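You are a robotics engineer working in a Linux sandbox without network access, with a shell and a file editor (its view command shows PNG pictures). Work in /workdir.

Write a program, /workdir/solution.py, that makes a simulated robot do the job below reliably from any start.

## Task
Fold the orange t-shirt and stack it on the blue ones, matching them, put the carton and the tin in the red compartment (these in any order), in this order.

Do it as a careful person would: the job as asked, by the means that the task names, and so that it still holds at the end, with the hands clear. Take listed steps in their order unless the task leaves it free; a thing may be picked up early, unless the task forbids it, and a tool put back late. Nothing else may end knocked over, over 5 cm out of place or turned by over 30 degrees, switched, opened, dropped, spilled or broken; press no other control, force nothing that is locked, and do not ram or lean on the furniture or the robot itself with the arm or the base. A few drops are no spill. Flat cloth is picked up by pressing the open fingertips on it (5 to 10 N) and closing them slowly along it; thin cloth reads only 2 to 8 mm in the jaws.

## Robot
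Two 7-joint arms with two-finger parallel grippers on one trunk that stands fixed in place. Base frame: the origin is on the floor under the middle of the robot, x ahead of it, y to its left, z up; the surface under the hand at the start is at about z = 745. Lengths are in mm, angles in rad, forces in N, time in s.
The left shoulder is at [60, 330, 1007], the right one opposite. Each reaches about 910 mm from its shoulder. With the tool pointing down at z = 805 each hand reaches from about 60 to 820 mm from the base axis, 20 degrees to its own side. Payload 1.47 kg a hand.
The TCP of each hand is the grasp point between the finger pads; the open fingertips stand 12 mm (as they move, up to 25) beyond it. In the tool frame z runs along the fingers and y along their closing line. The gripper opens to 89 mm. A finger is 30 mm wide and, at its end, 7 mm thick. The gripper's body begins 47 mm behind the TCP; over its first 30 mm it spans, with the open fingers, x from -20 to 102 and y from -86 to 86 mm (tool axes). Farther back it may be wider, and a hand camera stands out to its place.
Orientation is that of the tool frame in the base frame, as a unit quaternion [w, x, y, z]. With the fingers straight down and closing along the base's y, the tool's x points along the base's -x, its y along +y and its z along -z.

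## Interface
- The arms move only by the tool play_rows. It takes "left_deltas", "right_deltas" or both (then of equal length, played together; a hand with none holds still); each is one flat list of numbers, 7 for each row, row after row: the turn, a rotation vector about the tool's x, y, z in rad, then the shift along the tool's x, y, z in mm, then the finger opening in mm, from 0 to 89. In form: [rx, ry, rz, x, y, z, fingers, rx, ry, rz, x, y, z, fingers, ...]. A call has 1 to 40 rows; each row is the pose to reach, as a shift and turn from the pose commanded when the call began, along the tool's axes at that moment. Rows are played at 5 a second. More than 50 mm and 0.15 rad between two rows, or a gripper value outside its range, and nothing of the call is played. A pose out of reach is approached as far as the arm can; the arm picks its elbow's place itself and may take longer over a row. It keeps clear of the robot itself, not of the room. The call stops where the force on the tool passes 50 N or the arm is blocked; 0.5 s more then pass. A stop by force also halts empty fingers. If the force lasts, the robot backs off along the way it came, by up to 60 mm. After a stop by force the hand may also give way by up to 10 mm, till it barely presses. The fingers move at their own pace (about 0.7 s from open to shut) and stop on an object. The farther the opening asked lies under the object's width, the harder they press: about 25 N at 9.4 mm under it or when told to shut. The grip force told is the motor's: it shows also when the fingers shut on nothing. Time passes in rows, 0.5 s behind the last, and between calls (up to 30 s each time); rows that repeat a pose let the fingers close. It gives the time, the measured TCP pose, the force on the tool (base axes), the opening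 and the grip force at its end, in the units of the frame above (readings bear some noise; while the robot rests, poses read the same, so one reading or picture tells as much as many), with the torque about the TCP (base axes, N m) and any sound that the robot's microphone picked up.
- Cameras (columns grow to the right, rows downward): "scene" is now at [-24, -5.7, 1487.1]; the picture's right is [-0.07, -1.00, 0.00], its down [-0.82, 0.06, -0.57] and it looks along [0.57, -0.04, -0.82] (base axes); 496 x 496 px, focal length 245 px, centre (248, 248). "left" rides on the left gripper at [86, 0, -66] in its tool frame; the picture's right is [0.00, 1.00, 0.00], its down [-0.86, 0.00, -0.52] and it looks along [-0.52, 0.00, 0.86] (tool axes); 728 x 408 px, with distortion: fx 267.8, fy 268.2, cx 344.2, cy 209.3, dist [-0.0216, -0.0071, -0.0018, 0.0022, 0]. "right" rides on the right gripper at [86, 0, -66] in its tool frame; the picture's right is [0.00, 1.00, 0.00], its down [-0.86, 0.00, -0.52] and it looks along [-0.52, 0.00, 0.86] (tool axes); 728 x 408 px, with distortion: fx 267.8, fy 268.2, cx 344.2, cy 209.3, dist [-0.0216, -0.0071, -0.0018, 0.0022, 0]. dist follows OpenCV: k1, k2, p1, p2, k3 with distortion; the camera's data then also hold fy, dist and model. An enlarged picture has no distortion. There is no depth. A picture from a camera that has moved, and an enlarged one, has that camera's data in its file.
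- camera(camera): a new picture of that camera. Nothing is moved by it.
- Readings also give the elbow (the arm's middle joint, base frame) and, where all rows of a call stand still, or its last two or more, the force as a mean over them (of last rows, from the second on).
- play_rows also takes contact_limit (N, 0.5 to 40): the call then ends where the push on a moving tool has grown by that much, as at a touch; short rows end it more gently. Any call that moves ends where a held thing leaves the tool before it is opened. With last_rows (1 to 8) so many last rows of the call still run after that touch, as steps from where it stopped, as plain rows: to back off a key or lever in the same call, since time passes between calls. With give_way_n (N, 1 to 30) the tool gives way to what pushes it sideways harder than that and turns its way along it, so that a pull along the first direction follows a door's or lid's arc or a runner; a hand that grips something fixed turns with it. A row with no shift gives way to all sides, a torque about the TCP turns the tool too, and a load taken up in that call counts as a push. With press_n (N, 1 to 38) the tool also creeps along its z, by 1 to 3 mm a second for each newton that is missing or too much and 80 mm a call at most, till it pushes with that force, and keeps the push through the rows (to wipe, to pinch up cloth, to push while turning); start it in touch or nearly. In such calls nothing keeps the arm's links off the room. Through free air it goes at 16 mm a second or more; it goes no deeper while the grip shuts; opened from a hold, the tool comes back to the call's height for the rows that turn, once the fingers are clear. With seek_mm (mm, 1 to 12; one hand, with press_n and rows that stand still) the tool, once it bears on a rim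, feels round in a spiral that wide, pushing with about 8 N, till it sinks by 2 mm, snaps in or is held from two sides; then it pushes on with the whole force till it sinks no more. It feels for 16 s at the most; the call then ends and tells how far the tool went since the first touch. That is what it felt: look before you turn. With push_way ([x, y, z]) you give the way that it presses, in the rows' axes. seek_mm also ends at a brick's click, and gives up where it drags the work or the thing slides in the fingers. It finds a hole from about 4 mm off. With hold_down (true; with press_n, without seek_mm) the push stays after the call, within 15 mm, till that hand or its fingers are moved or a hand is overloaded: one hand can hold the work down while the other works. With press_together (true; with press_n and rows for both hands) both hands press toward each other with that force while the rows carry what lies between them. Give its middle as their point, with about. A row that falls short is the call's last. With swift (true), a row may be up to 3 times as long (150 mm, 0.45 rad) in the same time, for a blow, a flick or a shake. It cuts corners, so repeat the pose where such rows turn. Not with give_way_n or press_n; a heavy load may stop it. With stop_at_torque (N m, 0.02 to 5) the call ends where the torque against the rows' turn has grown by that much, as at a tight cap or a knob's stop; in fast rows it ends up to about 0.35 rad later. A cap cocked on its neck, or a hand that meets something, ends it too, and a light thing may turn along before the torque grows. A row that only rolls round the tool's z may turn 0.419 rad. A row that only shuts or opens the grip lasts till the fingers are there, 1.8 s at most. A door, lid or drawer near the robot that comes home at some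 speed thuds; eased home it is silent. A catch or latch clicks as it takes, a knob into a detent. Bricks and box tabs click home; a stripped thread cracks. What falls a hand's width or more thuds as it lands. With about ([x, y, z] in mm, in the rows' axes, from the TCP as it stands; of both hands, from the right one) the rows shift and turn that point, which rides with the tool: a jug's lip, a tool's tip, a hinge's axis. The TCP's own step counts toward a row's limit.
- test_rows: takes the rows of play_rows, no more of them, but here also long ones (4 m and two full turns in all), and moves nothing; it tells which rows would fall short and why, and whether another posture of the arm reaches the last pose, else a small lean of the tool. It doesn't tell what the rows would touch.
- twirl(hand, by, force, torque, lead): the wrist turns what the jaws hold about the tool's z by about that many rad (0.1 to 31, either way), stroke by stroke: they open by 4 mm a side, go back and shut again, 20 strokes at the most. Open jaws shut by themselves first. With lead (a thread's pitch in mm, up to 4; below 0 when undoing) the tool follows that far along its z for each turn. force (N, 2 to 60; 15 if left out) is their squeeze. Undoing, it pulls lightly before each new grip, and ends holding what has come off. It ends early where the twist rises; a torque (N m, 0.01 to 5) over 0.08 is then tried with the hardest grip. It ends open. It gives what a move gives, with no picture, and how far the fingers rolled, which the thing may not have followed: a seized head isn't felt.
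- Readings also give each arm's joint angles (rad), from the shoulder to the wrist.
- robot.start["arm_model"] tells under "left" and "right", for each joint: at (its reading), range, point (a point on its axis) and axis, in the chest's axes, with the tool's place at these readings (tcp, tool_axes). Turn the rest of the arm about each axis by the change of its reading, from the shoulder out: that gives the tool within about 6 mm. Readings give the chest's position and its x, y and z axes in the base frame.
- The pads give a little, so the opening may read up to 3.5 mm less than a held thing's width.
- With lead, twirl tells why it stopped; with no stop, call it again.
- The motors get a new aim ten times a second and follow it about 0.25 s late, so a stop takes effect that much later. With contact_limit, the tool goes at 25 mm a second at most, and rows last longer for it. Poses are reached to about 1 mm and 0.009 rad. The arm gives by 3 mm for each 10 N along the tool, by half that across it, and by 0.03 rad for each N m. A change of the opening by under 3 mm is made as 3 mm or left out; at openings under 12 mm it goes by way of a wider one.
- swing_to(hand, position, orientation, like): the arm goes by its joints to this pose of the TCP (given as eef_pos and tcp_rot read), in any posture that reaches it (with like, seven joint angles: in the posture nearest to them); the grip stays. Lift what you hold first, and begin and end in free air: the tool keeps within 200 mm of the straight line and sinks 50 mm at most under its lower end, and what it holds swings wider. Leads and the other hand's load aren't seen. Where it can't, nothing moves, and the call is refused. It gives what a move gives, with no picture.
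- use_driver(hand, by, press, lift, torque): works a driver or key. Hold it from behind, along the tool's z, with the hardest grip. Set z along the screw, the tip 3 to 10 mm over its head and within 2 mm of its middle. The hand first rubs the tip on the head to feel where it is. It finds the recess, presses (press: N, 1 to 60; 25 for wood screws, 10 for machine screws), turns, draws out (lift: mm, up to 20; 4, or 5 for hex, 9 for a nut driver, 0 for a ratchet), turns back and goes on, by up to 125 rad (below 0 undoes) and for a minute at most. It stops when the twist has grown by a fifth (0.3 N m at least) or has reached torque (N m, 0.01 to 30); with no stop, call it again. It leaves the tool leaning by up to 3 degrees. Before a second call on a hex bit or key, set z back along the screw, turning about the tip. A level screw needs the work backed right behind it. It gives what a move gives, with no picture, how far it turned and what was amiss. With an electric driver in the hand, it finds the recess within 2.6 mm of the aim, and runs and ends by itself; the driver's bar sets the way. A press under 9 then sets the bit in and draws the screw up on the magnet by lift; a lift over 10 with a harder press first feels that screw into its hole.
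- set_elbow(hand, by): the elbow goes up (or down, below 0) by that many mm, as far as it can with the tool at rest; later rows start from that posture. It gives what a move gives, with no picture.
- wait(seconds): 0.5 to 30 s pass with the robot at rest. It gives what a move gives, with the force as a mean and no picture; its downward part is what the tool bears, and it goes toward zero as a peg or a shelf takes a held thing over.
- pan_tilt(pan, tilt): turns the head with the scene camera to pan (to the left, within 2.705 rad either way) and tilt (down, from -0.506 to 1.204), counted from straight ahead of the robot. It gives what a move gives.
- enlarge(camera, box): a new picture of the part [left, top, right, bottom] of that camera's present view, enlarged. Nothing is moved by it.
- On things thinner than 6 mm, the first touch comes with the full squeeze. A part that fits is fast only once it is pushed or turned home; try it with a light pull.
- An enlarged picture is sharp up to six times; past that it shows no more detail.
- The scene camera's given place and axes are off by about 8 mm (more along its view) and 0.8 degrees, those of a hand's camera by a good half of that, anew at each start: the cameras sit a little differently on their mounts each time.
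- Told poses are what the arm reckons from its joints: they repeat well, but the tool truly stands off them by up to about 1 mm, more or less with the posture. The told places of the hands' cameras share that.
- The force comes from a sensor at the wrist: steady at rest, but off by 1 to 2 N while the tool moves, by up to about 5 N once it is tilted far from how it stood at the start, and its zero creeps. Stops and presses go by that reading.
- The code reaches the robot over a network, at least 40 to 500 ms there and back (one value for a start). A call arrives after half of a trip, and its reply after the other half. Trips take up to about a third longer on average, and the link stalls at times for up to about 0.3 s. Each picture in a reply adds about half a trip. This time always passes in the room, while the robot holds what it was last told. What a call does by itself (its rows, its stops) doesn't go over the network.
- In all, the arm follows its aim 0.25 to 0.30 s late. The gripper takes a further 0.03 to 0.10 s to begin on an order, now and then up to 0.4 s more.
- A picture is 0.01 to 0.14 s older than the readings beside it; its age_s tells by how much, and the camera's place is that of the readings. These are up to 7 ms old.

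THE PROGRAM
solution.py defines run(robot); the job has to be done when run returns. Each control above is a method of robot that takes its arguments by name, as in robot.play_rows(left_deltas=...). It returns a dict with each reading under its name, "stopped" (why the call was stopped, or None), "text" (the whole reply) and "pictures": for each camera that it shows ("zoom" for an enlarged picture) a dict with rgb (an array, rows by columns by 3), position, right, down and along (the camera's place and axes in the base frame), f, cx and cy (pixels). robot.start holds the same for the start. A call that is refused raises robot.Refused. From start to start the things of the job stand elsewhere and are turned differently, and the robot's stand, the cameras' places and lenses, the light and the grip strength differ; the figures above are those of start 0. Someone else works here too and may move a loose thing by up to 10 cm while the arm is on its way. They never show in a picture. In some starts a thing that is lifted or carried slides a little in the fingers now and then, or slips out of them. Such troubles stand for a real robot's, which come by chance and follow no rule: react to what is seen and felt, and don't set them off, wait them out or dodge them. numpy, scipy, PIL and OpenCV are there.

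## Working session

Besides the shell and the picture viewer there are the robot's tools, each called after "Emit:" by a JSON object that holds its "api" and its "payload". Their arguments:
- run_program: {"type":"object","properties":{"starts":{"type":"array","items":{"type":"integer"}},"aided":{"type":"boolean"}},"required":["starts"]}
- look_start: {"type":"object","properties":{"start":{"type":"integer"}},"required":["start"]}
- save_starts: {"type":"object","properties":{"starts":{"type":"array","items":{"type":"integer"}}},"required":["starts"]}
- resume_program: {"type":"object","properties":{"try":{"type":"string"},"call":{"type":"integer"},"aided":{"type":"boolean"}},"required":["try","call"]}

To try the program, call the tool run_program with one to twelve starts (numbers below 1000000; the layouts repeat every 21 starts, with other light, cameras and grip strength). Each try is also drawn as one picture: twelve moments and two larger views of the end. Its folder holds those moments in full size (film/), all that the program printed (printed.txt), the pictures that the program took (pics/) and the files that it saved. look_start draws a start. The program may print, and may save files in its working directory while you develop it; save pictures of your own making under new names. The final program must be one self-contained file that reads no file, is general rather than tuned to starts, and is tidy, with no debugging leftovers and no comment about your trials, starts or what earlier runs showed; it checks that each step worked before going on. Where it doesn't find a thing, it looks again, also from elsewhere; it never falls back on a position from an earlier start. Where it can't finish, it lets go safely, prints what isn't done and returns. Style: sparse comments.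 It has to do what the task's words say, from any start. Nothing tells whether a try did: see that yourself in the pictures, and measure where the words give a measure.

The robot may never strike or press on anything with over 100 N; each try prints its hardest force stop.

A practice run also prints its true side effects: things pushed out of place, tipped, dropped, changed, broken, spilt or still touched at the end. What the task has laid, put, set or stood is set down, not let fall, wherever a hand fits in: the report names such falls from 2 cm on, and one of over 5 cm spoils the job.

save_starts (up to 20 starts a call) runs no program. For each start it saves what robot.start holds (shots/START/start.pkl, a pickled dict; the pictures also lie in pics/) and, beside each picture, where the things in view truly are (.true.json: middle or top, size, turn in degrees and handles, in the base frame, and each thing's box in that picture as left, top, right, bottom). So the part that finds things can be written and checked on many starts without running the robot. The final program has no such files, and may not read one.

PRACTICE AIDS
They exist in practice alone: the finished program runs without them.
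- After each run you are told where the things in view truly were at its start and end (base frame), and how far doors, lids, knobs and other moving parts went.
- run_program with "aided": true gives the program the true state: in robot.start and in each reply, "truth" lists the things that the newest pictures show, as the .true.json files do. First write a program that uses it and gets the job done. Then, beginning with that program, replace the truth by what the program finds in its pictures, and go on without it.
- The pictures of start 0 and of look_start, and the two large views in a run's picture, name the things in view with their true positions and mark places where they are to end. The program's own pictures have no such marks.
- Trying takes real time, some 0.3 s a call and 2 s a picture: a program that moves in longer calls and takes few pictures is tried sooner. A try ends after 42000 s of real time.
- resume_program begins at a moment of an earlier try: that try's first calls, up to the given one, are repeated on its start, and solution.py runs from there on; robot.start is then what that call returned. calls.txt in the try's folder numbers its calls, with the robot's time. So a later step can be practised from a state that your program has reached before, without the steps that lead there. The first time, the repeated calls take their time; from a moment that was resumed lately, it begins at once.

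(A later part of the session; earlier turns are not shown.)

```bash
cd /workdir && sed -n 1,370p solution.py
```

```text
"""Fold the orange t-shirt, stack it on the blue pile, then put the carton and the tin in the red compartment."""
from contextlib import suppress
from itertools import combinations, count

import cv2
import numpy as np
from scipy.ndimage import gaussian_filter1d
from scipy.optimize import least_squares
from scipy.spatial.transform import Rotation
from scipy.stats import theilslopes

PI = np.pi
HANDS = ("left", "right")
SIDE = {"left": 1, "right": -1}
SHOULDER = {h: np.array([60.0, 330.0 * SIDE[h], 1007.0]) for h in HANDS}
DOWN = np.diag([-1.0, 1.0, -1.0])
TABLE = 745.0
TIP = 25.0
PILE, TRAY = np.array([94.5, 114.5]), np.array([130.0, 180.0])  # half sizes


class Trouble(Exception):
    pass


class Crowded(Trouble):
    pass


def need(result, trouble):
    if not result:
        raise Trouble(trouble)
    return result


def norm(v):
    return np.linalg.norm(v, axis=-1)


def unit(v):
    return np.asarray(v, float) / max(norm(v), 1e-9)


def heading(a):
    return np.array([np.cos(a), np.sin(a)])


def angle(v):
    return np.arctan2(v[1], v[0])


def left_of(v):
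    return np.array([-v[1], v[0]])


def wrap(a, period=2 * PI):
    return (a + period / 2) % period - period / 2


def between(values, least, most):
    return least <= np.min(values) and np.max(values) <= most


def rectangle(half_u, half_v):
    return np.array([(1, 1), (-1, 1), (-1, -1), (1, -1)]) * (half_u, half_v)


class Axes:
    """A frame on the table: v runs along `way`, u to the left of it."""

    def __init__(self, origin, way):
        self.origin, self.v = np.asarray(origin, float), unit(way)
        self.u = left_of(self.v)

    def local(self, points):
        return (np.asarray(points) - self.origin) @ np.array([self.u, self.v]).T

    def world(self, points):
        return self.origin + np.asarray(points, float) @ np.array([self.u, self.v])

    def moved(self, u, v):
        return Axes(self.world((u, v)), self.v)

    def reversed(self, length=0):
        return Axes(self.world((0, length)), -self.v)


# ---------------------------------------------------------------- pictures

def project(cam, points):
    d = np.asarray(points, float) - cam["position"]
    depth = np.maximum(d @ cam["along"], 1.0)
    return np.stack([cam["cx"] + cam["f"] * (d @ cam["right"]) / depth,
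                     cam["cy"] + cam["f"] * (d @ cam["down"]) / depth], -1)


def corrected(cam, fix):
    turn = Rotation.from_rotvec(fix[3:]).as_matrix()
    axes = {k: turn @ cam[k] for k in ("right", "down", "along")}
    return dict(cam, position=cam["position"] + fix[:3], **axes)


def disc(size):
    return cv2.getStructuringElement(cv2.MORPH_ELLIPSE, (size, size))


class View:
    """A picture redrawn from above on a level plane, 1 mm a pixel."""

    def __init__(self, cam, centre, half, z, white=None):
        self.corner = np.asarray(centre, float) + half
        rows, cols = np.mgrid[:int(2 * half[0]), :int(2 * half[1])]
        plane = np.stack([self.corner[0] - rows, self.corner[1] - cols, np.full(rows.shape, z)], -1)
        uv = project(cam, plane).astype(np.float32)
        self.rgb = cv2.remap(cam["rgb"], uv[..., 0], uv[..., 1], cv2.INTER_LINEAR)
        soft = cv2.GaussianBlur(self.rgb.astype(np.float32), (0, 0), 1.0) + 2
        if white is None:
            pale = (soft.min(2) > 0.62 * soft.max(2)) & (soft.min(2) > 60) & (soft.max(2) < 245)
            white = np.median(soft[pale], 0) if pale.any() else np.ones(3)
        self.white, self.glare, self.lit = white, soft[..., 0] > 250, soft.max(2) > 22
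        self.r, g, b = np.moveaxis(soft / white, 2, 0)
        self.g, self.b = g / self.r, b / self.r

    def inside(self, line):
        mask = np.zeros(self.r.shape, np.uint8)
        return cv2.fillPoly(mask, [np.round((self.corner - line)[:, ::-1]).astype(np.int32)], 1) > 0

    def blank(self, line):
        self.lit = self.lit & ~self.inside(line)
        return self

    def colour(self, name):
        g, b = self.g, self.b
        hue = g - 0.42 - 0.58 * b
        return self.lit & {"orange": (b < 0.6) & (hue > -0.11) & ((hue < 0.045) | self.glare),
                           "red": (hue < -0.2) & (b < 0.22 + 0.6 * g),
                           "pink": (b > 0.22 + 0.6 * g) & (b < 1.1) & ((hue < -0.2) | (b > g + 0.03) & (b > 0.6) & (g < 0.95)),
                           "reddish": (hue < -0.09) & (b < 1.1),
                           "gold": (hue > -0.02) & (b < 0.85),
                           "blue": b > 1.9}[name]

    def blobs(self, mask, close=1, opening=5):
        """Outlines of the patches of a mask, largest first, anticlockwise, a point each mm."""
        mask = cv2.morphologyEx(mask.astype(np.uint8), cv2.MORPH_CLOSE, disc(close))
        mask = cv2.morphologyEx(mask, cv2.MORPH_OPEN, disc(opening))
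        found = cv2.findContours(mask, cv2.RETR_EXTERNAL, cv2.CHAIN_APPROX_NONE)[0]
        found = sorted((c for c in found if cv2.contourArea(c) > 150), key=cv2.contourArea, reverse=True)
        return [even(self.corner - c[:, 0, ::-1]) for c in found]


def even(line):
    line = gaussian_filter1d(line.astype(float), 1.5, axis=0, mode="wrap")
    if cv2.contourArea(line.astype(np.float32), True) < 0:
        line = line[::-1]
    line = np.vstack([line, line[:1]])
    along = np.r_[0, np.cumsum(norm(np.diff(line, axis=0)))]
    steps = np.arange(0, along[-1], 1.0)
    return np.stack([np.interp(steps, along, line[:, i]) for i in (0, 1)], -1)


def area(line):
    return cv2.contourArea(line.astype(np.float32))


def middle(line):
    m = cv2.moments(line.astype(np.float32))
    return np.array([m["m10"], m["m01"]]) / m["m00"]


def finger_offset(cam, tip, rot):
    """Where the shut fingertips show in a picture, against where they should; and how well they match."""
    def silhouette(margin, back):
        box = [tip + rot @ [i * (15 + margin), j * (6 + margin), z]
               for i in (-1, 1) for j in (-1, 1) for z in (-back, margin)]
        hull = cv2.convexHull(project(cam, box).astype(np.float32))
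        mask = np.zeros(cam["rgb"].shape[:2], np.uint8)
        return cv2.fillConvexPoly(mask, np.round(hull * 16).astype(np.int32), 255, cv2.LINE_AA, 4) / 255

    zone = silhouette(7, 17)
    inner = silhouette(0, 45) * zone
    if not inner.any():
        return np.zeros(2), 0
    kernel = ((zone - inner) / (zone - inner).sum() - inner / inner.sum()).astype(np.float32)
    x, y, w, h = cv2.boundingRect((zone > 0).astype(np.uint8))
    span = int(45 * cam["f"] / norm(tip - cam["position"]))
    grey = np.pad(np.clip(cam["rgb"].max(2), 45, 95).astype(np.float32) / 50, span, mode="edge")
    score = cv2.matchTemplate(grey[y:y + h + 2 * span, x:x + w + 2 * span], kernel[y:y + h, x:x + w], cv2.TM_CCORR)
    row, col = np.unravel_index(score.argmax(), score.shape)
    return np.array([col - span, row - span], float), score.max()


class Box:
    """The smallest rectangle round an outline, with v along its long sides."""

    def __init__(self, line):
        centre, (a, b), degrees = cv2.minAreaRect(line.astype(np.float32))
        self.centre, self.long, self.short = np.array(centre), max(a, b), min(a, b)
        self.yaw = wrap(np.radians(degrees) + (PI / 2 if b > a else 0), PI)
        self.fill = area(line) / max(a * b, 1)

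    def fits(self, long, short, slack):
        return abs(self.long - long) < slack and abs(self.short - short) < slack


def find_felt(view):
    """A thing that lies on the felt may cut it in two."""
    lines = view.blobs(view.colour("red"), 5, 11)[:4]
    for line in lines + [np.vstack(pair) for pair in combinations(lines, 2)]:
        box = Box(line)
        if 205 < box.long < 275 and 45 < box.short < 110:
            return box


def find_pile(view):
    for line in view.blobs(view.colour("blue"), 9):
        box = Box(line)
        if box.fits(230, 190, 40):
            return box


def find_carton(view):
    for line in view.blobs(view.colour("pink"), 11, 7):
        box = Box(line)
        if box.fits(77, 57, 19) and box.fill > 0.7:
            return box


def find_tin(view):
    """The lid is a red disc in a gold ring."""
    radius = norm(np.moveaxis(np.mgrid[-25:26, -25:26], 0, -1))

    def within(colour, inner, outer):
        zone = ((radius >= inner) & (radius < outer)).astype(np.float32)
        return cv2.filter2D(view.colour(colour).astype(np.float32), -1, zone / zone.sum())

    score = within("reddish", 0, 18) * within("gold", 19, 24) * (1 - within("reddish", 19, 24))
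    if score.max() > 0.45:
        centre = view.corner - np.unravel_index(score.argmax(), score.shape)
        return Box(centre + 25 * heading(np.linspace(0, 2 * PI, 24)).T)


FIND = {"tin": find_tin, "carton": find_carton}
COLLAR = np.array([(76, 15), (65, 8), (53, 0), (42, 7), (28, 11), (14, 14), (0, 14)], float)
COLLAR = np.vstack([COLLAR, COLLAR[-2::-1] * (-1, 1)])
LENGTH, HALF_BODY, FOLD = 430.0, 153.0, 85.0
SHAPE = np.array([(53, 0), (143, 43), (240, 130), (178, 205), (153, 205), (153, 430)], float)
SHAPE = np.vstack([SHAPE, SHAPE[::-1] * (-1, 1)])


def middle_near(line, point, radius):
    return line[norm(line - point) < radius].mean(0)


class Shirt:
    """The shirt's outline as it lies. Its own axes start at the collar and run to the hem."""

    def __init__(self, view, line):
        self.view, self.line, self.area, self.middle = view, line, area(line), middle(line)
        self.face_up = (view.inside(line) & ~view.colour("orange")).sum() > 1800

    def at(self, index):
        return self.line[np.asarray(index) % len(self.line)]

    def collar(self, axes):
        """The point midway between the collar's tips, and how badly the outline there matches a collar."""
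        model = COLLAR @ [-1, 1j]
        model = model - model.mean()
        local, best = axes.local(self.line), []
        starts = np.flatnonzero(local[:, 1] < local[:, 1].min() + 70)
        for span in range(100, 126, 3):
            steps = np.r_[-28, -15, np.linspace(0, span, 9).round(), span + 15, span + 28]
            seen = self.at(starts[:, None] + steps.astype(int)) @ [1, 1j]
            seen -= seen.mean(1, keepdims=True)
            error = (abs(seen) ** 2).sum(1) + (abs(model) ** 2).sum() - 2 * abs(seen @ model.conj())
            best.append((np.sqrt(error.min() / len(model)), starts[error.argmin()], span))
        misfit, first, span = min(best)
        return (self.at(first) + self.at(first + span)) / 2, misfit

    def extreme(self, axes, u, v):
        return self.line[np.argmax(axes.local(self.line) @ (u, v))]

    def farthest_pair(self):
        line = self.line[::4]
        return line[list(np.unravel_index(norm(line[:, None] - line).argmax(), (len(line),) * 2))]

    def hem(self):
        """Axes at the middle of a straight, square end as wide as the body, pointing out, and half its width; or None."""
        starts, best = np.arange(0, len(self.line), 2), []
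        for span in range(264, 336, 4):
            steps = np.r_[-70, np.linspace(0, span, 13).round(), span + 70].astype(int)
            seen = self.at(starts[:, None] + steps) @ [1, 1j]
            chord = seen[:, -2] - seen[:, 1]
            seen = (seen - seen[:, 1:2]) * (chord.conj() / abs(chord))[:, None]
            bend, turns = abs(seen[:, 1:-1].imag).max(1), np.angle([-seen[:, 0].conj(), seen[:, -1] - seen[:, -2]])
            fits = (abs(chord) > 258) & (bend < 14) & (turns.min(0) > 1.15) & (turns.max(0) < 2.4)
            best += [(abs(chord[i]) - bend[i] - 0.6 * span, starts[i], span) for i in np.flatnonzero(fits)]
        if best:
            _, first, span = max(best)
            a, b = self.at([first, first + span])
            return Axes((a + b) / 2, left_of(a - b)), norm(a - b) / 2

    def reach(self, axes, side, v):
        """How far the cloth extends to one side at a place along its length."""
        local = axes.local(self.line)
        off = abs(local[:, 1] - v)
        return (side * local[off < off.min() + 4, 0]).max()

    def reaches(self, axes, side, first, last):
        return np.array([self.reach(axes, side, v) for v in range(first, last, 15)])

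    def centre(self, axes, first, last):
        return (self.reaches(axes, 1, first, last).max() - self.reaches(axes, -1, first, last).max()) / 2

    def end(self, axes, way, u):
        local = axes.local(self.line)
        off = abs(local[:, 0] - u)
        return way * (way * local[off < off.min() + 6, 1]).max()

    def creases(self, outline):
        """How much the shading varies within an outline."""
        light = np.log(cv2.GaussianBlur(self.view.r, (0, 0), 2))
        inside = self.view.inside(outline)
        return (light - cv2.GaussianBlur(light, (0, 0), 8))[inside].std() if inside.any() else 1

    def flat_axes(self, guess):
        """The shirt's axes if it lies spread out, face up."""
        (collar, misfit), hem = self.collar(guess), np.array([self.extreme(guess, u, 1) for u in (0.7, -0.7)])
        axes = Axes(collar, hem.mean(0) - collar)
        u, v = axes.local(hem).T
        waist = np.r_[self.reaches(axes, 1, 240, 380), self.reaches(axes, -1, 240, 380)]
        creases = self.creases(axes.world([(-120, 240), (120, 240), (120, 370), (-120, 370)]))
        if (self.face_up and misfit < 4.4 and between(abs(u), 128, 170) and between(v, 397, 450) and np.ptp(v) < 24
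                and between(waist, 140, 172) and creases < 0.05):
            return axes

    def folded_axes(self, guess, least, most):
        """The shirt's axes if it lies face down, the u side folded in and the other within bounds."""
        top = guess.local(self.line)[:, 1].min()
        rows = top + np.arange(60, 390, 10)
        slope, u = theilslopes([self.reach(guess, 1, v) for v in rows], rows, method="joint")[:2]
        axes = Axes(guess.world((u - FOLD, 0)), guess.v + slope * guess.u)
        axes = Axes(axes.world((0, axes.local(self.line)[:, 1].min())), axes.v)
        collar, misfit = self.collar(axes)
        folded, other = self.reaches(axes, 1, 60, 390), self.reaches(axes, -1, 230, 400)
        hem = np.array([self.end(axes, 1, u) for u in (-60, 0, 60)])
        if (not self.face_up and misfit < 5.2 and abs(axes.local(collar)[0]) < 15 and between(folded, FOLD - 13, FOLD + 10)
                and between(other, least, most) and between(hem, 385, 462)):
            return axes

    def bundle_axes(self, guess):
        """The axes at the middle of the folded shirt, if it is square, about the pile's size and face up."""
        box = Box(self.line)
        axes = Axes(box.centre, heading(angle(guess.v) + wrap(box.yaw - angle(guess.v), PI / 2)))
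        width, length = np.ptp(axes.local(self.line), axis=0)
        if self.face_up and box.fill > 0.73 and 160 < width < 230 and 185 < length < 262:
            return axes

    def neat(self, axes):
        """Whether the folded shirt has the pile's size, nothing sticking out and no dark fold line across its chest."""
        sides = [self.reaches(axes, side, -100, 90) for side in (1, -1)]
        chest = self.view.inside(axes.world(rectangle(65, 60) - (0, 30)))
        plain = cv2.erode(self.view.colour("orange").astype(np.uint8), disc(7))
        light = np.log(cv2.GaussianBlur(np.minimum(self.view.r, np.median(self.view.r[chest])), (0, 0), 1.5))
        dark = plain * cv2.morphologyEx(light, cv2.MORPH_BLACKHAT, disc(17))
        return (abs(np.ptp(axes.local(self.line), axis=0) - 2 * PILE).max() < 23
                and max(side.max() - np.median(side) for side in sides) < 14 and dark[chest].max() < 0.36)


# ---------------------------------------------------------------- arms
```

```bash
cd /workdir && sed -n 370,750p solution.py
```

```text
def pose(xy, height, yaw, lean=(0, 0), grip=0):
    """The shut fingertips' x, y and height over the table; yaw; the level way that they lean; the opening."""
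    return np.array([xy[0], xy[1], height, yaw, lean[0], lean[1], grip], float)


def edit(q, by=(0, 0, 0), **parts):
    q = q.copy()
    for name, index in (("xy", slice(0, 2)), ("height", 2), ("yaw", 3), ("lean", slice(4, 6)), ("grip", 6)):
        if name in parts:
            q[index] = parts[name]
    q[:3] += by
    return q


def frame(q):
    return (Rotation.from_rotvec([q[5], -q[4], 0]) * Rotation.from_rotvec([0, 0, q[3]])).as_matrix() @ DOWN


def tcp(q):
    return q[:3] + (0, 0, TABLE) - TIP * frame(q)[:, 2]


def azimuth(hand, point):
    return angle(np.asarray(point[:2]) - SHOULDER[hand][:2])


def distance(hand, point):
    return norm(np.asarray(point)[..., :2] - SHOULDER[hand][:2])


def wrist(hand, q):
    z = frame(q)[:, 2]
    d = tcp(q) - 247 * z - SHOULDER[hand]
    return d - 76 * unit(d - z * (d @ z))


def reachable(hand, q, closing=(0, 0)):
    """The pose with the tool leant as far as the arm's length calls for, and little of that along `closing`."""
    q, way = q.copy(), heading(azimuth(hand, q))
    way = unit(way - 0.75 * (way @ closing) * np.asarray(closing))
    for _ in range(60):
        stretch = norm(wrist(hand, q))
        if 168 < stretch < 636:
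            break
        q[4:6] += 0.02 * way * np.sign(stretch - 400)
    return q


def posture(hand, q):
    """Joint angles for a pose with the elbow up."""
    upper, fore = 297.7, 351.2
    d = wrist(hand, q)
    way, r = angle(d), min(norm(d), 645)
    elbow = PI + 0.4 - np.arccos((upper ** 2 + fore ** 2 - r ** 2) / (2 * upper * fore))
    lift = np.arctan2(norm(d[:2]), d[2]) - np.arccos((upper ** 2 + r ** 2 - fore ** 2) / (2 * upper * r)) - 0.177
    pitch = PI - lift - elbow - q[4:6] @ heading(way)
    return [float(j) for j in (-SIDE[hand] * way, lift, 0, elbow, 0, pitch, SIDE[hand] * (q[3] - way) - PI)]


def links(hand, q):
    """Points along the hand and the arm, with the elbow up."""
    d, z = wrist(hand, q), frame(q)[:, 2]
    lift = posture(hand, q)[1] + 0.177
    elbow = SHOULDER[hand] + 297.7 * np.array([*heading(angle(d)) * np.sin(lift), np.cos(lift)])
    joints = [tcp(q) - 50 * z, tcp(q) - 247 * z, SHOULDER[hand] + d, elbow, SHOULDER[hand]]
    return np.vstack([np.linspace(a, b, 9) for a, b in zip(joints, joints[1:])])


def clearance(poses):
    left, right = (links(h, reachable(h, poses[h])) for h in HANDS)
    return norm(left[:, None] - right).min()


def yaw_for(hand, xy, closing, turn=0.0, camera=None):
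    """A yaw that shuts the jaws along `closing`, leaves the wrist room to turn, and has the camera toward `camera`."""
    neutral = azimuth(hand, xy) + SIDE[hand] * PI
    options = angle(closing) + PI / 2 + PI * np.arange(-5, 6)

    def cost(yaw):
        twist = max(abs(yaw - neutral), abs(yaw + turn - neutral))
        return twist + 100 * (twist > 2.8) + (0 if camera is None else 5 * heading(yaw) @ unit(camera))

    return min(options, key=cost)


def splay(hand, across):
    """The lean that keeps the wrists apart when the left fingertips are only `across` from the right ones."""
    return -SIDE[hand] * unit(across) * np.clip((200 - norm(across)) / 280, 0, 0.26)


def apart(points):
    return points["left"] - points["right"] if len(points) > 1 else np.array([0.0, 400.0])


def share_out(first, second):
    """The first point for the left hand and the second for the right, unless the arms have more room the other way."""
    def room(points):
        across = apart(points)
        gap = clearance({h: pose(p, 0, 0, splay(h, across)) for h, p in points.items()})
        far = max(distance(h, p) for h, p in points.items())
        return min(gap, 145) - max(0, far - 820) - 100 * (unit(across)[1] < -0.55)

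    return max(({"left": first, "right": second}, {"left": second, "right": first}), key=room)


class Arms:
    def __init__(self, robot):
        self.robot, self.last, self.q = robot, robot.start, {}
        for h in HANDS:
            roll = self.last[h + "_joint angles"][6]
            self.q[h] = pose((0, 0), 0, azimuth(h, self.last[h + "_eef_pos"]) + SIDE[h] * (PI + roll), grip=self.width(h))
            self.sync(h)

    def width(self, hand):
        return self.last[hand + "_grip_width"]

    def measured(self, hand):
        w, x, y, z = self.last[hand + "_tcp_rot"]
        rot = Rotation.from_quat([x, y, z, w]).as_matrix()
        return np.array(self.last[hand + "_eef_pos"]) + TIP * rot[:, 2], rot

    def sync(self, hand):
        tip, rot = self.measured(hand)
        lean = unit(rot[:2, 2]) * np.arccos(np.clip(-rot[2, 2], -1, 1))
        upright = Rotation.from_rotvec([-lean[1], lean[0], 0]).as_matrix() @ rot @ DOWN
        old = self.q[hand]
        self.q[hand] = pose(tip, tip[2] - TABLE, old[3] + wrap(angle(upright[:, 0]) - old[3]), lean, old[6])

    def call(self, name, **args):
        reply = getattr(self.robot, name)(**args)
        if "left_eef_pos" in reply:
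            self.last = reply
        return reply

    def play(self, rows, **options):
        """Plays poses, a row each. Returns why the arms stopped early, or None."""
        total = max(len(v) for v in rows.values())
        for first in range(0, total, 40):
            args = {}
            for h, poses in rows.items():
                p0, r0, flat = tcp(self.q[h]), frame(self.q[h]), []
                for i in range(first, min(total, first + 40)):
                    q = self.q[h] = poses[min(i, len(poses) - 1)]
                    flat += [*Rotation.from_matrix(r0.T @ frame(q)).as_rotvec(), *r0.T @ (tcp(q) - p0), q[6]]
                args[h + "_deltas"] = [float(x) for x in flat]
            reply = self.call("play_rows", **args, **options)
            for h in rows:
                short = any(key.startswith(h + " hand out of reach") for key in reply)
                off = norm(np.array(reply[h + "_eef_pos"]) - tcp(self.q[h])) > 9
                if reply["stopped"] or short or off or "press_n" in options:
                    self.sync(h)
            if reply["stopped"]:
                return reply["stopped"]
            if first + 40 < total and any(norm(self.q[h][:3] - rows[h][first + 39][:3]) > 3 for h in rows):
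                return "out of reach"

    def go(self, goals, step=42, hold=0, **options):
        """Moves through a list of poses for each hand, `step` mm a row at most (one value, or one for each leg)."""
        goals = {h: [reachable(h, q) for q in (g if isinstance(g, list) else [g])] for h, g in goals.items()}
        legs = max(len(g) for g in goals.values())
        now, rows = {h: self.q[h] for h in goals}, {h: [] for h in goals}
        for leg, size in enumerate(np.broadcast_to(step, legs)):
            aim = {h: g[min(leg, len(g) - 1)] for h, g in goals.items()}
            change = {h: aim[h] - now[h] for h in goals}
            n = max(1, *(int(np.ceil(max(norm(c[:3]) / size, (abs(c[3]) + norm(c[4:6])) / 0.14))) for c in change.values()))
            for h in goals:
                rows[h] += [edit(now[h] + change[h] * i / n, grip=aim[h][6]) for i in range(1, n + 1)]
            now = aim
        return self.play({h: r + r[-1:] * hold for h, r in rows.items()}, **options)

    def carry(self, paths, **options):
        """Moves cloth along paths. If one hand loses it, the other goes on, so that it is laid down and does not fall."""
        stop = self.go(paths, **options)
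        if stop and "left the tool" in stop:
            hand = next(iter(paths))
            nearest = np.argmin([norm(q[:3] - self.q[hand][:3]) for q in paths[hand]])
            stop = self.go({h: path[nearest:] for h, path in paths.items()}, **options)
        if stop and "left the tool" not in stop:
            raise Trouble("a hand was stopped")

    def swing(self, hand, q):
        """Goes through free air to a pose, with the elbow up."""
        q = reachable(hand, edit(q, grip=self.q[hand][6]))
        if np.allclose(q, self.q[hand], atol=0.02):
            return
        x, y, z, w = Rotation.from_matrix(frame(q)).as_quat()
        try:
            reply = self.call("swing_to", hand=hand, position=tcp(q).tolist(),
                              orientation=[float(v) for v in (w, x, y, z)], like=posture(hand, q))
        except self.robot.Refused:
            self.go({hand: q})
            return
        self.q[hand] = q
        if reply["stopped"] or norm(np.array(reply[hand + "_eef_pos"]) - tcp(q)) > 8:
            self.sync(hand)

    def pinch(self, spots, gap, thick=5, least=1.5, centred=False, floor=0):
        """Pinches up at least `least` mm of cloth with each hand, gathering more where it got too little.

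        A spot is the pose of the inner finger, which stays put (of the middle, if centred), and the way to the outer one.
        """
        def open_over(hand, wider):
            q, out = spots[hand]
            shift = out * (gap / 2 * (not centred) - 0.8 * wider)
            q = reachable(hand, edit(q, by=(*shift, 0), height=floor + thick + 2, grip=gap + wider), out)
            return edit(q, by=(0, 0, 18 * norm(q[4:6])))

        low = {h: open_over(h, 0) for h in spots}
        if len(low) > 1 and clearance(low) < 120:
            raise Crowded("the hands would meet")
        for h in low:
            self.swing(h, edit(low[h], height=floor + 125))
        for wider in (7, 14, 21, None):
            if self.go({h: [edit(q, by=(0, 0, 22)), q] for h, q in low.items()}, step=(46, 14)):
                break
            rows = {}
            for h in low:
                q = self.q[h]
                shift = -spots[h][1] * q[6] / 2 * (not centred)
                shut = [edit(q, by=(*shift * t, 0), grip=q[6] * (1 - t)) for t in (0.25, 0.5, 0.75, 1, 1)]
                rows[h] = [q] * max(3, thick // 3) + shut
            self.play(rows, press_n=7)
            missed = [h for h in low if not least <= self.width(h) < 20]
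            if not missed:
                return
            if wider:
                opened = {h: edit(self.q[h], grip=low[h][6]) for h in missed}
                self.go({h: [q, q, edit(q, by=(0, 0, 28))] for h, q in opened.items()}, step=16)
                low = {h: open_over(h, wider) for h in missed}
        raise Trouble("the cloth could not be pinched up")

    def let_go(self, wipes, gap):
        """Opens each hand, strokes the cloth's edge out along its wipe, and draws back."""
        goals = {}
        for h, wipe in wipes.items():
            opened = edit(self.q[h], grip=gap)
            q, back = edit(opened, by=(*wipe, 0)), -frame(opened)[:, 2]
            clear = edit(q, by=60 * back)
            goals[h] = [opened, opened, q, edit(q, by=16 * back), clear, edit(clear, height=max(170, clear[2]))]
        self.go(goals, step=(46, 46, 16, 16, 30, 46))

    def free(self):
        """Lowers what the hands hold, lets go and lifts them."""
        for h in HANDS:
            self.sync(h)
        holding = [h for h in HANDS if 0.6 < self.width(h) and self.q[h][6] < self.width(h) and self.q[h][2] > 15]
        if holding:
            self.go({h: edit(self.q[h], height=min(self.q[h][2], 110)) for h in holding})
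            self.go({h: edit(self.q[h], height=10) for h in holding}, step=8, contact_limit=4)
        for h in HANDS:
            self.let_go({h: (0, 0)}, min(89, max(30, self.width(h) + 16)))


# ---------------------------------------------------------------- the job

PILE_TOP, FELT = 47.0, 5.0
GRIP = {"carton": (70, 8, -3), "tin": (50, 12, 0)}  # width, squeeze, height
PLACE = {"carton": 52, "tin": -60}


class Job:
    def __init__(self, robot):
        self.arms = Arms(robot)
        self.failures = (Trouble, ValueError, robot.Refused)
        self.scene = self.tidy(robot.start["pictures"]["scene"])
        self.fix = np.zeros(6)
        self.white = self.tray = self.home = self.shirt = None
        self.things, self.near, self.right = {}, 250, -440
        self.corners = count(0.6, 2.4)

    # ---- looking

    @staticmethod
    def tidy(picture):
        return {k: np.asarray(v) if isinstance(v, (list, tuple)) else v for k, v in picture.items()}

    def enlarge(self, name, cam, centre, half, z):
        corners = [[centre[0] + i * half[0], centre[1] + j * half[1], z] for i in (-1, 1) for j in (-1, 1)]
        uv = project(cam, corners)
        rows, cols = cam["rgb"].shape[:2]
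        box = np.clip([*uv.min(0), *uv.max(0)], 0, (cols - 1, rows - 1) * 2)
        return self.tidy(self.arms.call("enlarge", camera=name, box=[int(v) for v in box])["pictures"]["zoom"])

    def park(self, hands=HANDS):
        for h in hands:
            y = 560 if h == "left" else max(-560, self.right - 60)
            self.arms.swing(h, pose((540, y), 240, SIDE[h] * PI))

    def look(self, centre, half, z=TABLE + 3):
        self.park()
        cam = corrected(self.enlarge("scene", self.scene, centre, half, z), self.fix)
        return View(cam, centre, half, z, self.white)

    def look_down(self, hand, xy, half, z, height):
        """A view from a hand's camera, held over a place."""
        self.park([h for h in HANDS if h != hand])
        yaw = SIDE[hand] * PI
        q = pose(xy, height, yaw, -0.3 * heading(yaw))
        q[:2] -= (frame(q) @ (86, 0, -66 - TIP))[:2]
        self.arms.swing(hand, q)
        self.arms.go({hand: edit(self.arms.q[hand], grip=89)}, hold=3)
        return self.glance(hand, xy, half, z)

    def glance(self, hand, xy, half, z):
        tip, rot = self.arms.measured(hand)
        cam = {"position": tip + rot @ (86, 0, -66 - TIP), "right": rot @ (0, 1, 0), "down": rot @ (-0.857, 0, -0.515),
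               "along": rot @ (-0.515, 0, 0.857), "f": 268, "cx": 344, "cy": 209, "rgb": np.empty((408, 728, 0))}
        return View(self.enlarge(hand, cam, xy, half, z), xy, half, z)

    def calibrate(self):
        """Corrects the scene camera's place by where the shut fingertips show."""
        seen = []
        self.park()
        for x, y, height in ((400, -40, 85), (620, -90, 150), (440, -200, 85), (560, -260, 150)):
            if len(seen) >= 6:
                break
            for h in HANDS if y < self.arms.q["left"][1] - 150 else HANDS[::-1]:
                self.arms.swing(h, pose((x, y + 140 * SIDE[h]), height + 60, SIDE[h] * PI, (-0.35 if x < 500 else -0.15, 0)))
            self.arms.go({h: edit(self.arms.q[h], height=height, grip=0) for h in HANDS}, hold=4)
            cam = self.enlarge("scene", self.scene, (x, y), (100, 210), TABLE + height)
            for h in HANDS:
                tip, rot = self.arms.measured(h)
                offset, score = finger_offset(cam, tip, rot)
                if score > 0.6:
                    seen.append((cam, tip, project(cam, tip) + offset))
            self.arms.go({h: edit(self.arms.q[h], height=210) for h in HANDS})

        def misfit(fix):
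            errors = [(project(corrected(cam, fix), tip) - uv) * norm(tip - cam["position"]) / cam["f"] for cam, tip, uv in seen]
            return np.concatenate([*errors, fix[:3] / 7, fix[3:] / 0.011])

        self.fix = least_squares(misfit, np.zeros(6), loss="soft_l1", f_scale=2, x_scale=[7] * 3 + [0.011] * 3).x

    def survey(self):
        self.white = self.look((560, -120), (150, 150)).white
        self.find_tray(self.look((500, -450), (300, 320), TABLE + 7))
        self.near, self.right = self.tray.origin - (190, 0)

    def find_tray(self, view):
        felt = find_felt(view)
        for y in (-520, -300):
            felt = felt or find_felt(self.look_down("right", (560, y), (230, 260), TABLE + 7, 370))
        if felt is None:
            raise Trouble("the red compartment is not in sight")
        way = heading(wrap(felt.yaw + PI / 2, PI))
        self.tray = Axes(felt.centre - 134 * way, way)

    def over_tray(self, z):
        return self.look_down("right", self.tray.world((0, -20)), (240, 210), TABLE + z, 370)

    def on_tray(self, points, margin):
        return (abs(self.tray.local(points)) < TRAY + margin).all(-1)

    def see_things(self):
        view = self.look((self.near + 270, self.right + 560), (280, 400), TABLE + 23)
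        if self.shirt is not None:
            view.blank(self.shirt.line)
        seen = {name: box.centre for name, find in FIND.items() if (box := find(view))}
        self.things.update(seen)
        return seen

    def see_shirt(self, centre=None, half=(300, 330), z=3):
        whole = ((self.near + 330, self.right + 330), (400, 690))
        for centre, half in ([] if centre is None else [(centre, half)]) + [whole]:
            view = self.look(centre, half, TABLE + z)
            lines = view.blobs(view.colour("orange"))
            if lines and area(lines[0]) > 9000 and (abs(lines[0] - centre) < np.array(half) - 4).all():
                self.shirt = Shirt(view, lines[0])
                return self.shirt
        for hand, y in (("left", 330), ("right", -50), ("right", -430)):
            view = self.look_down(hand, (560, y), (300, 400), TABLE + z, 420)
            lines = view.blobs(view.colour("orange"))
            if lines and area(lines[0]) > 9000:
                self.shirt = Shirt(view, lines[0])
                return self.shirt
        raise Trouble("the orange t-shirt is not in sight")

    # ---- handling cloth

    def choose_site(self, outline, spots, turns, pairs=()):
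```

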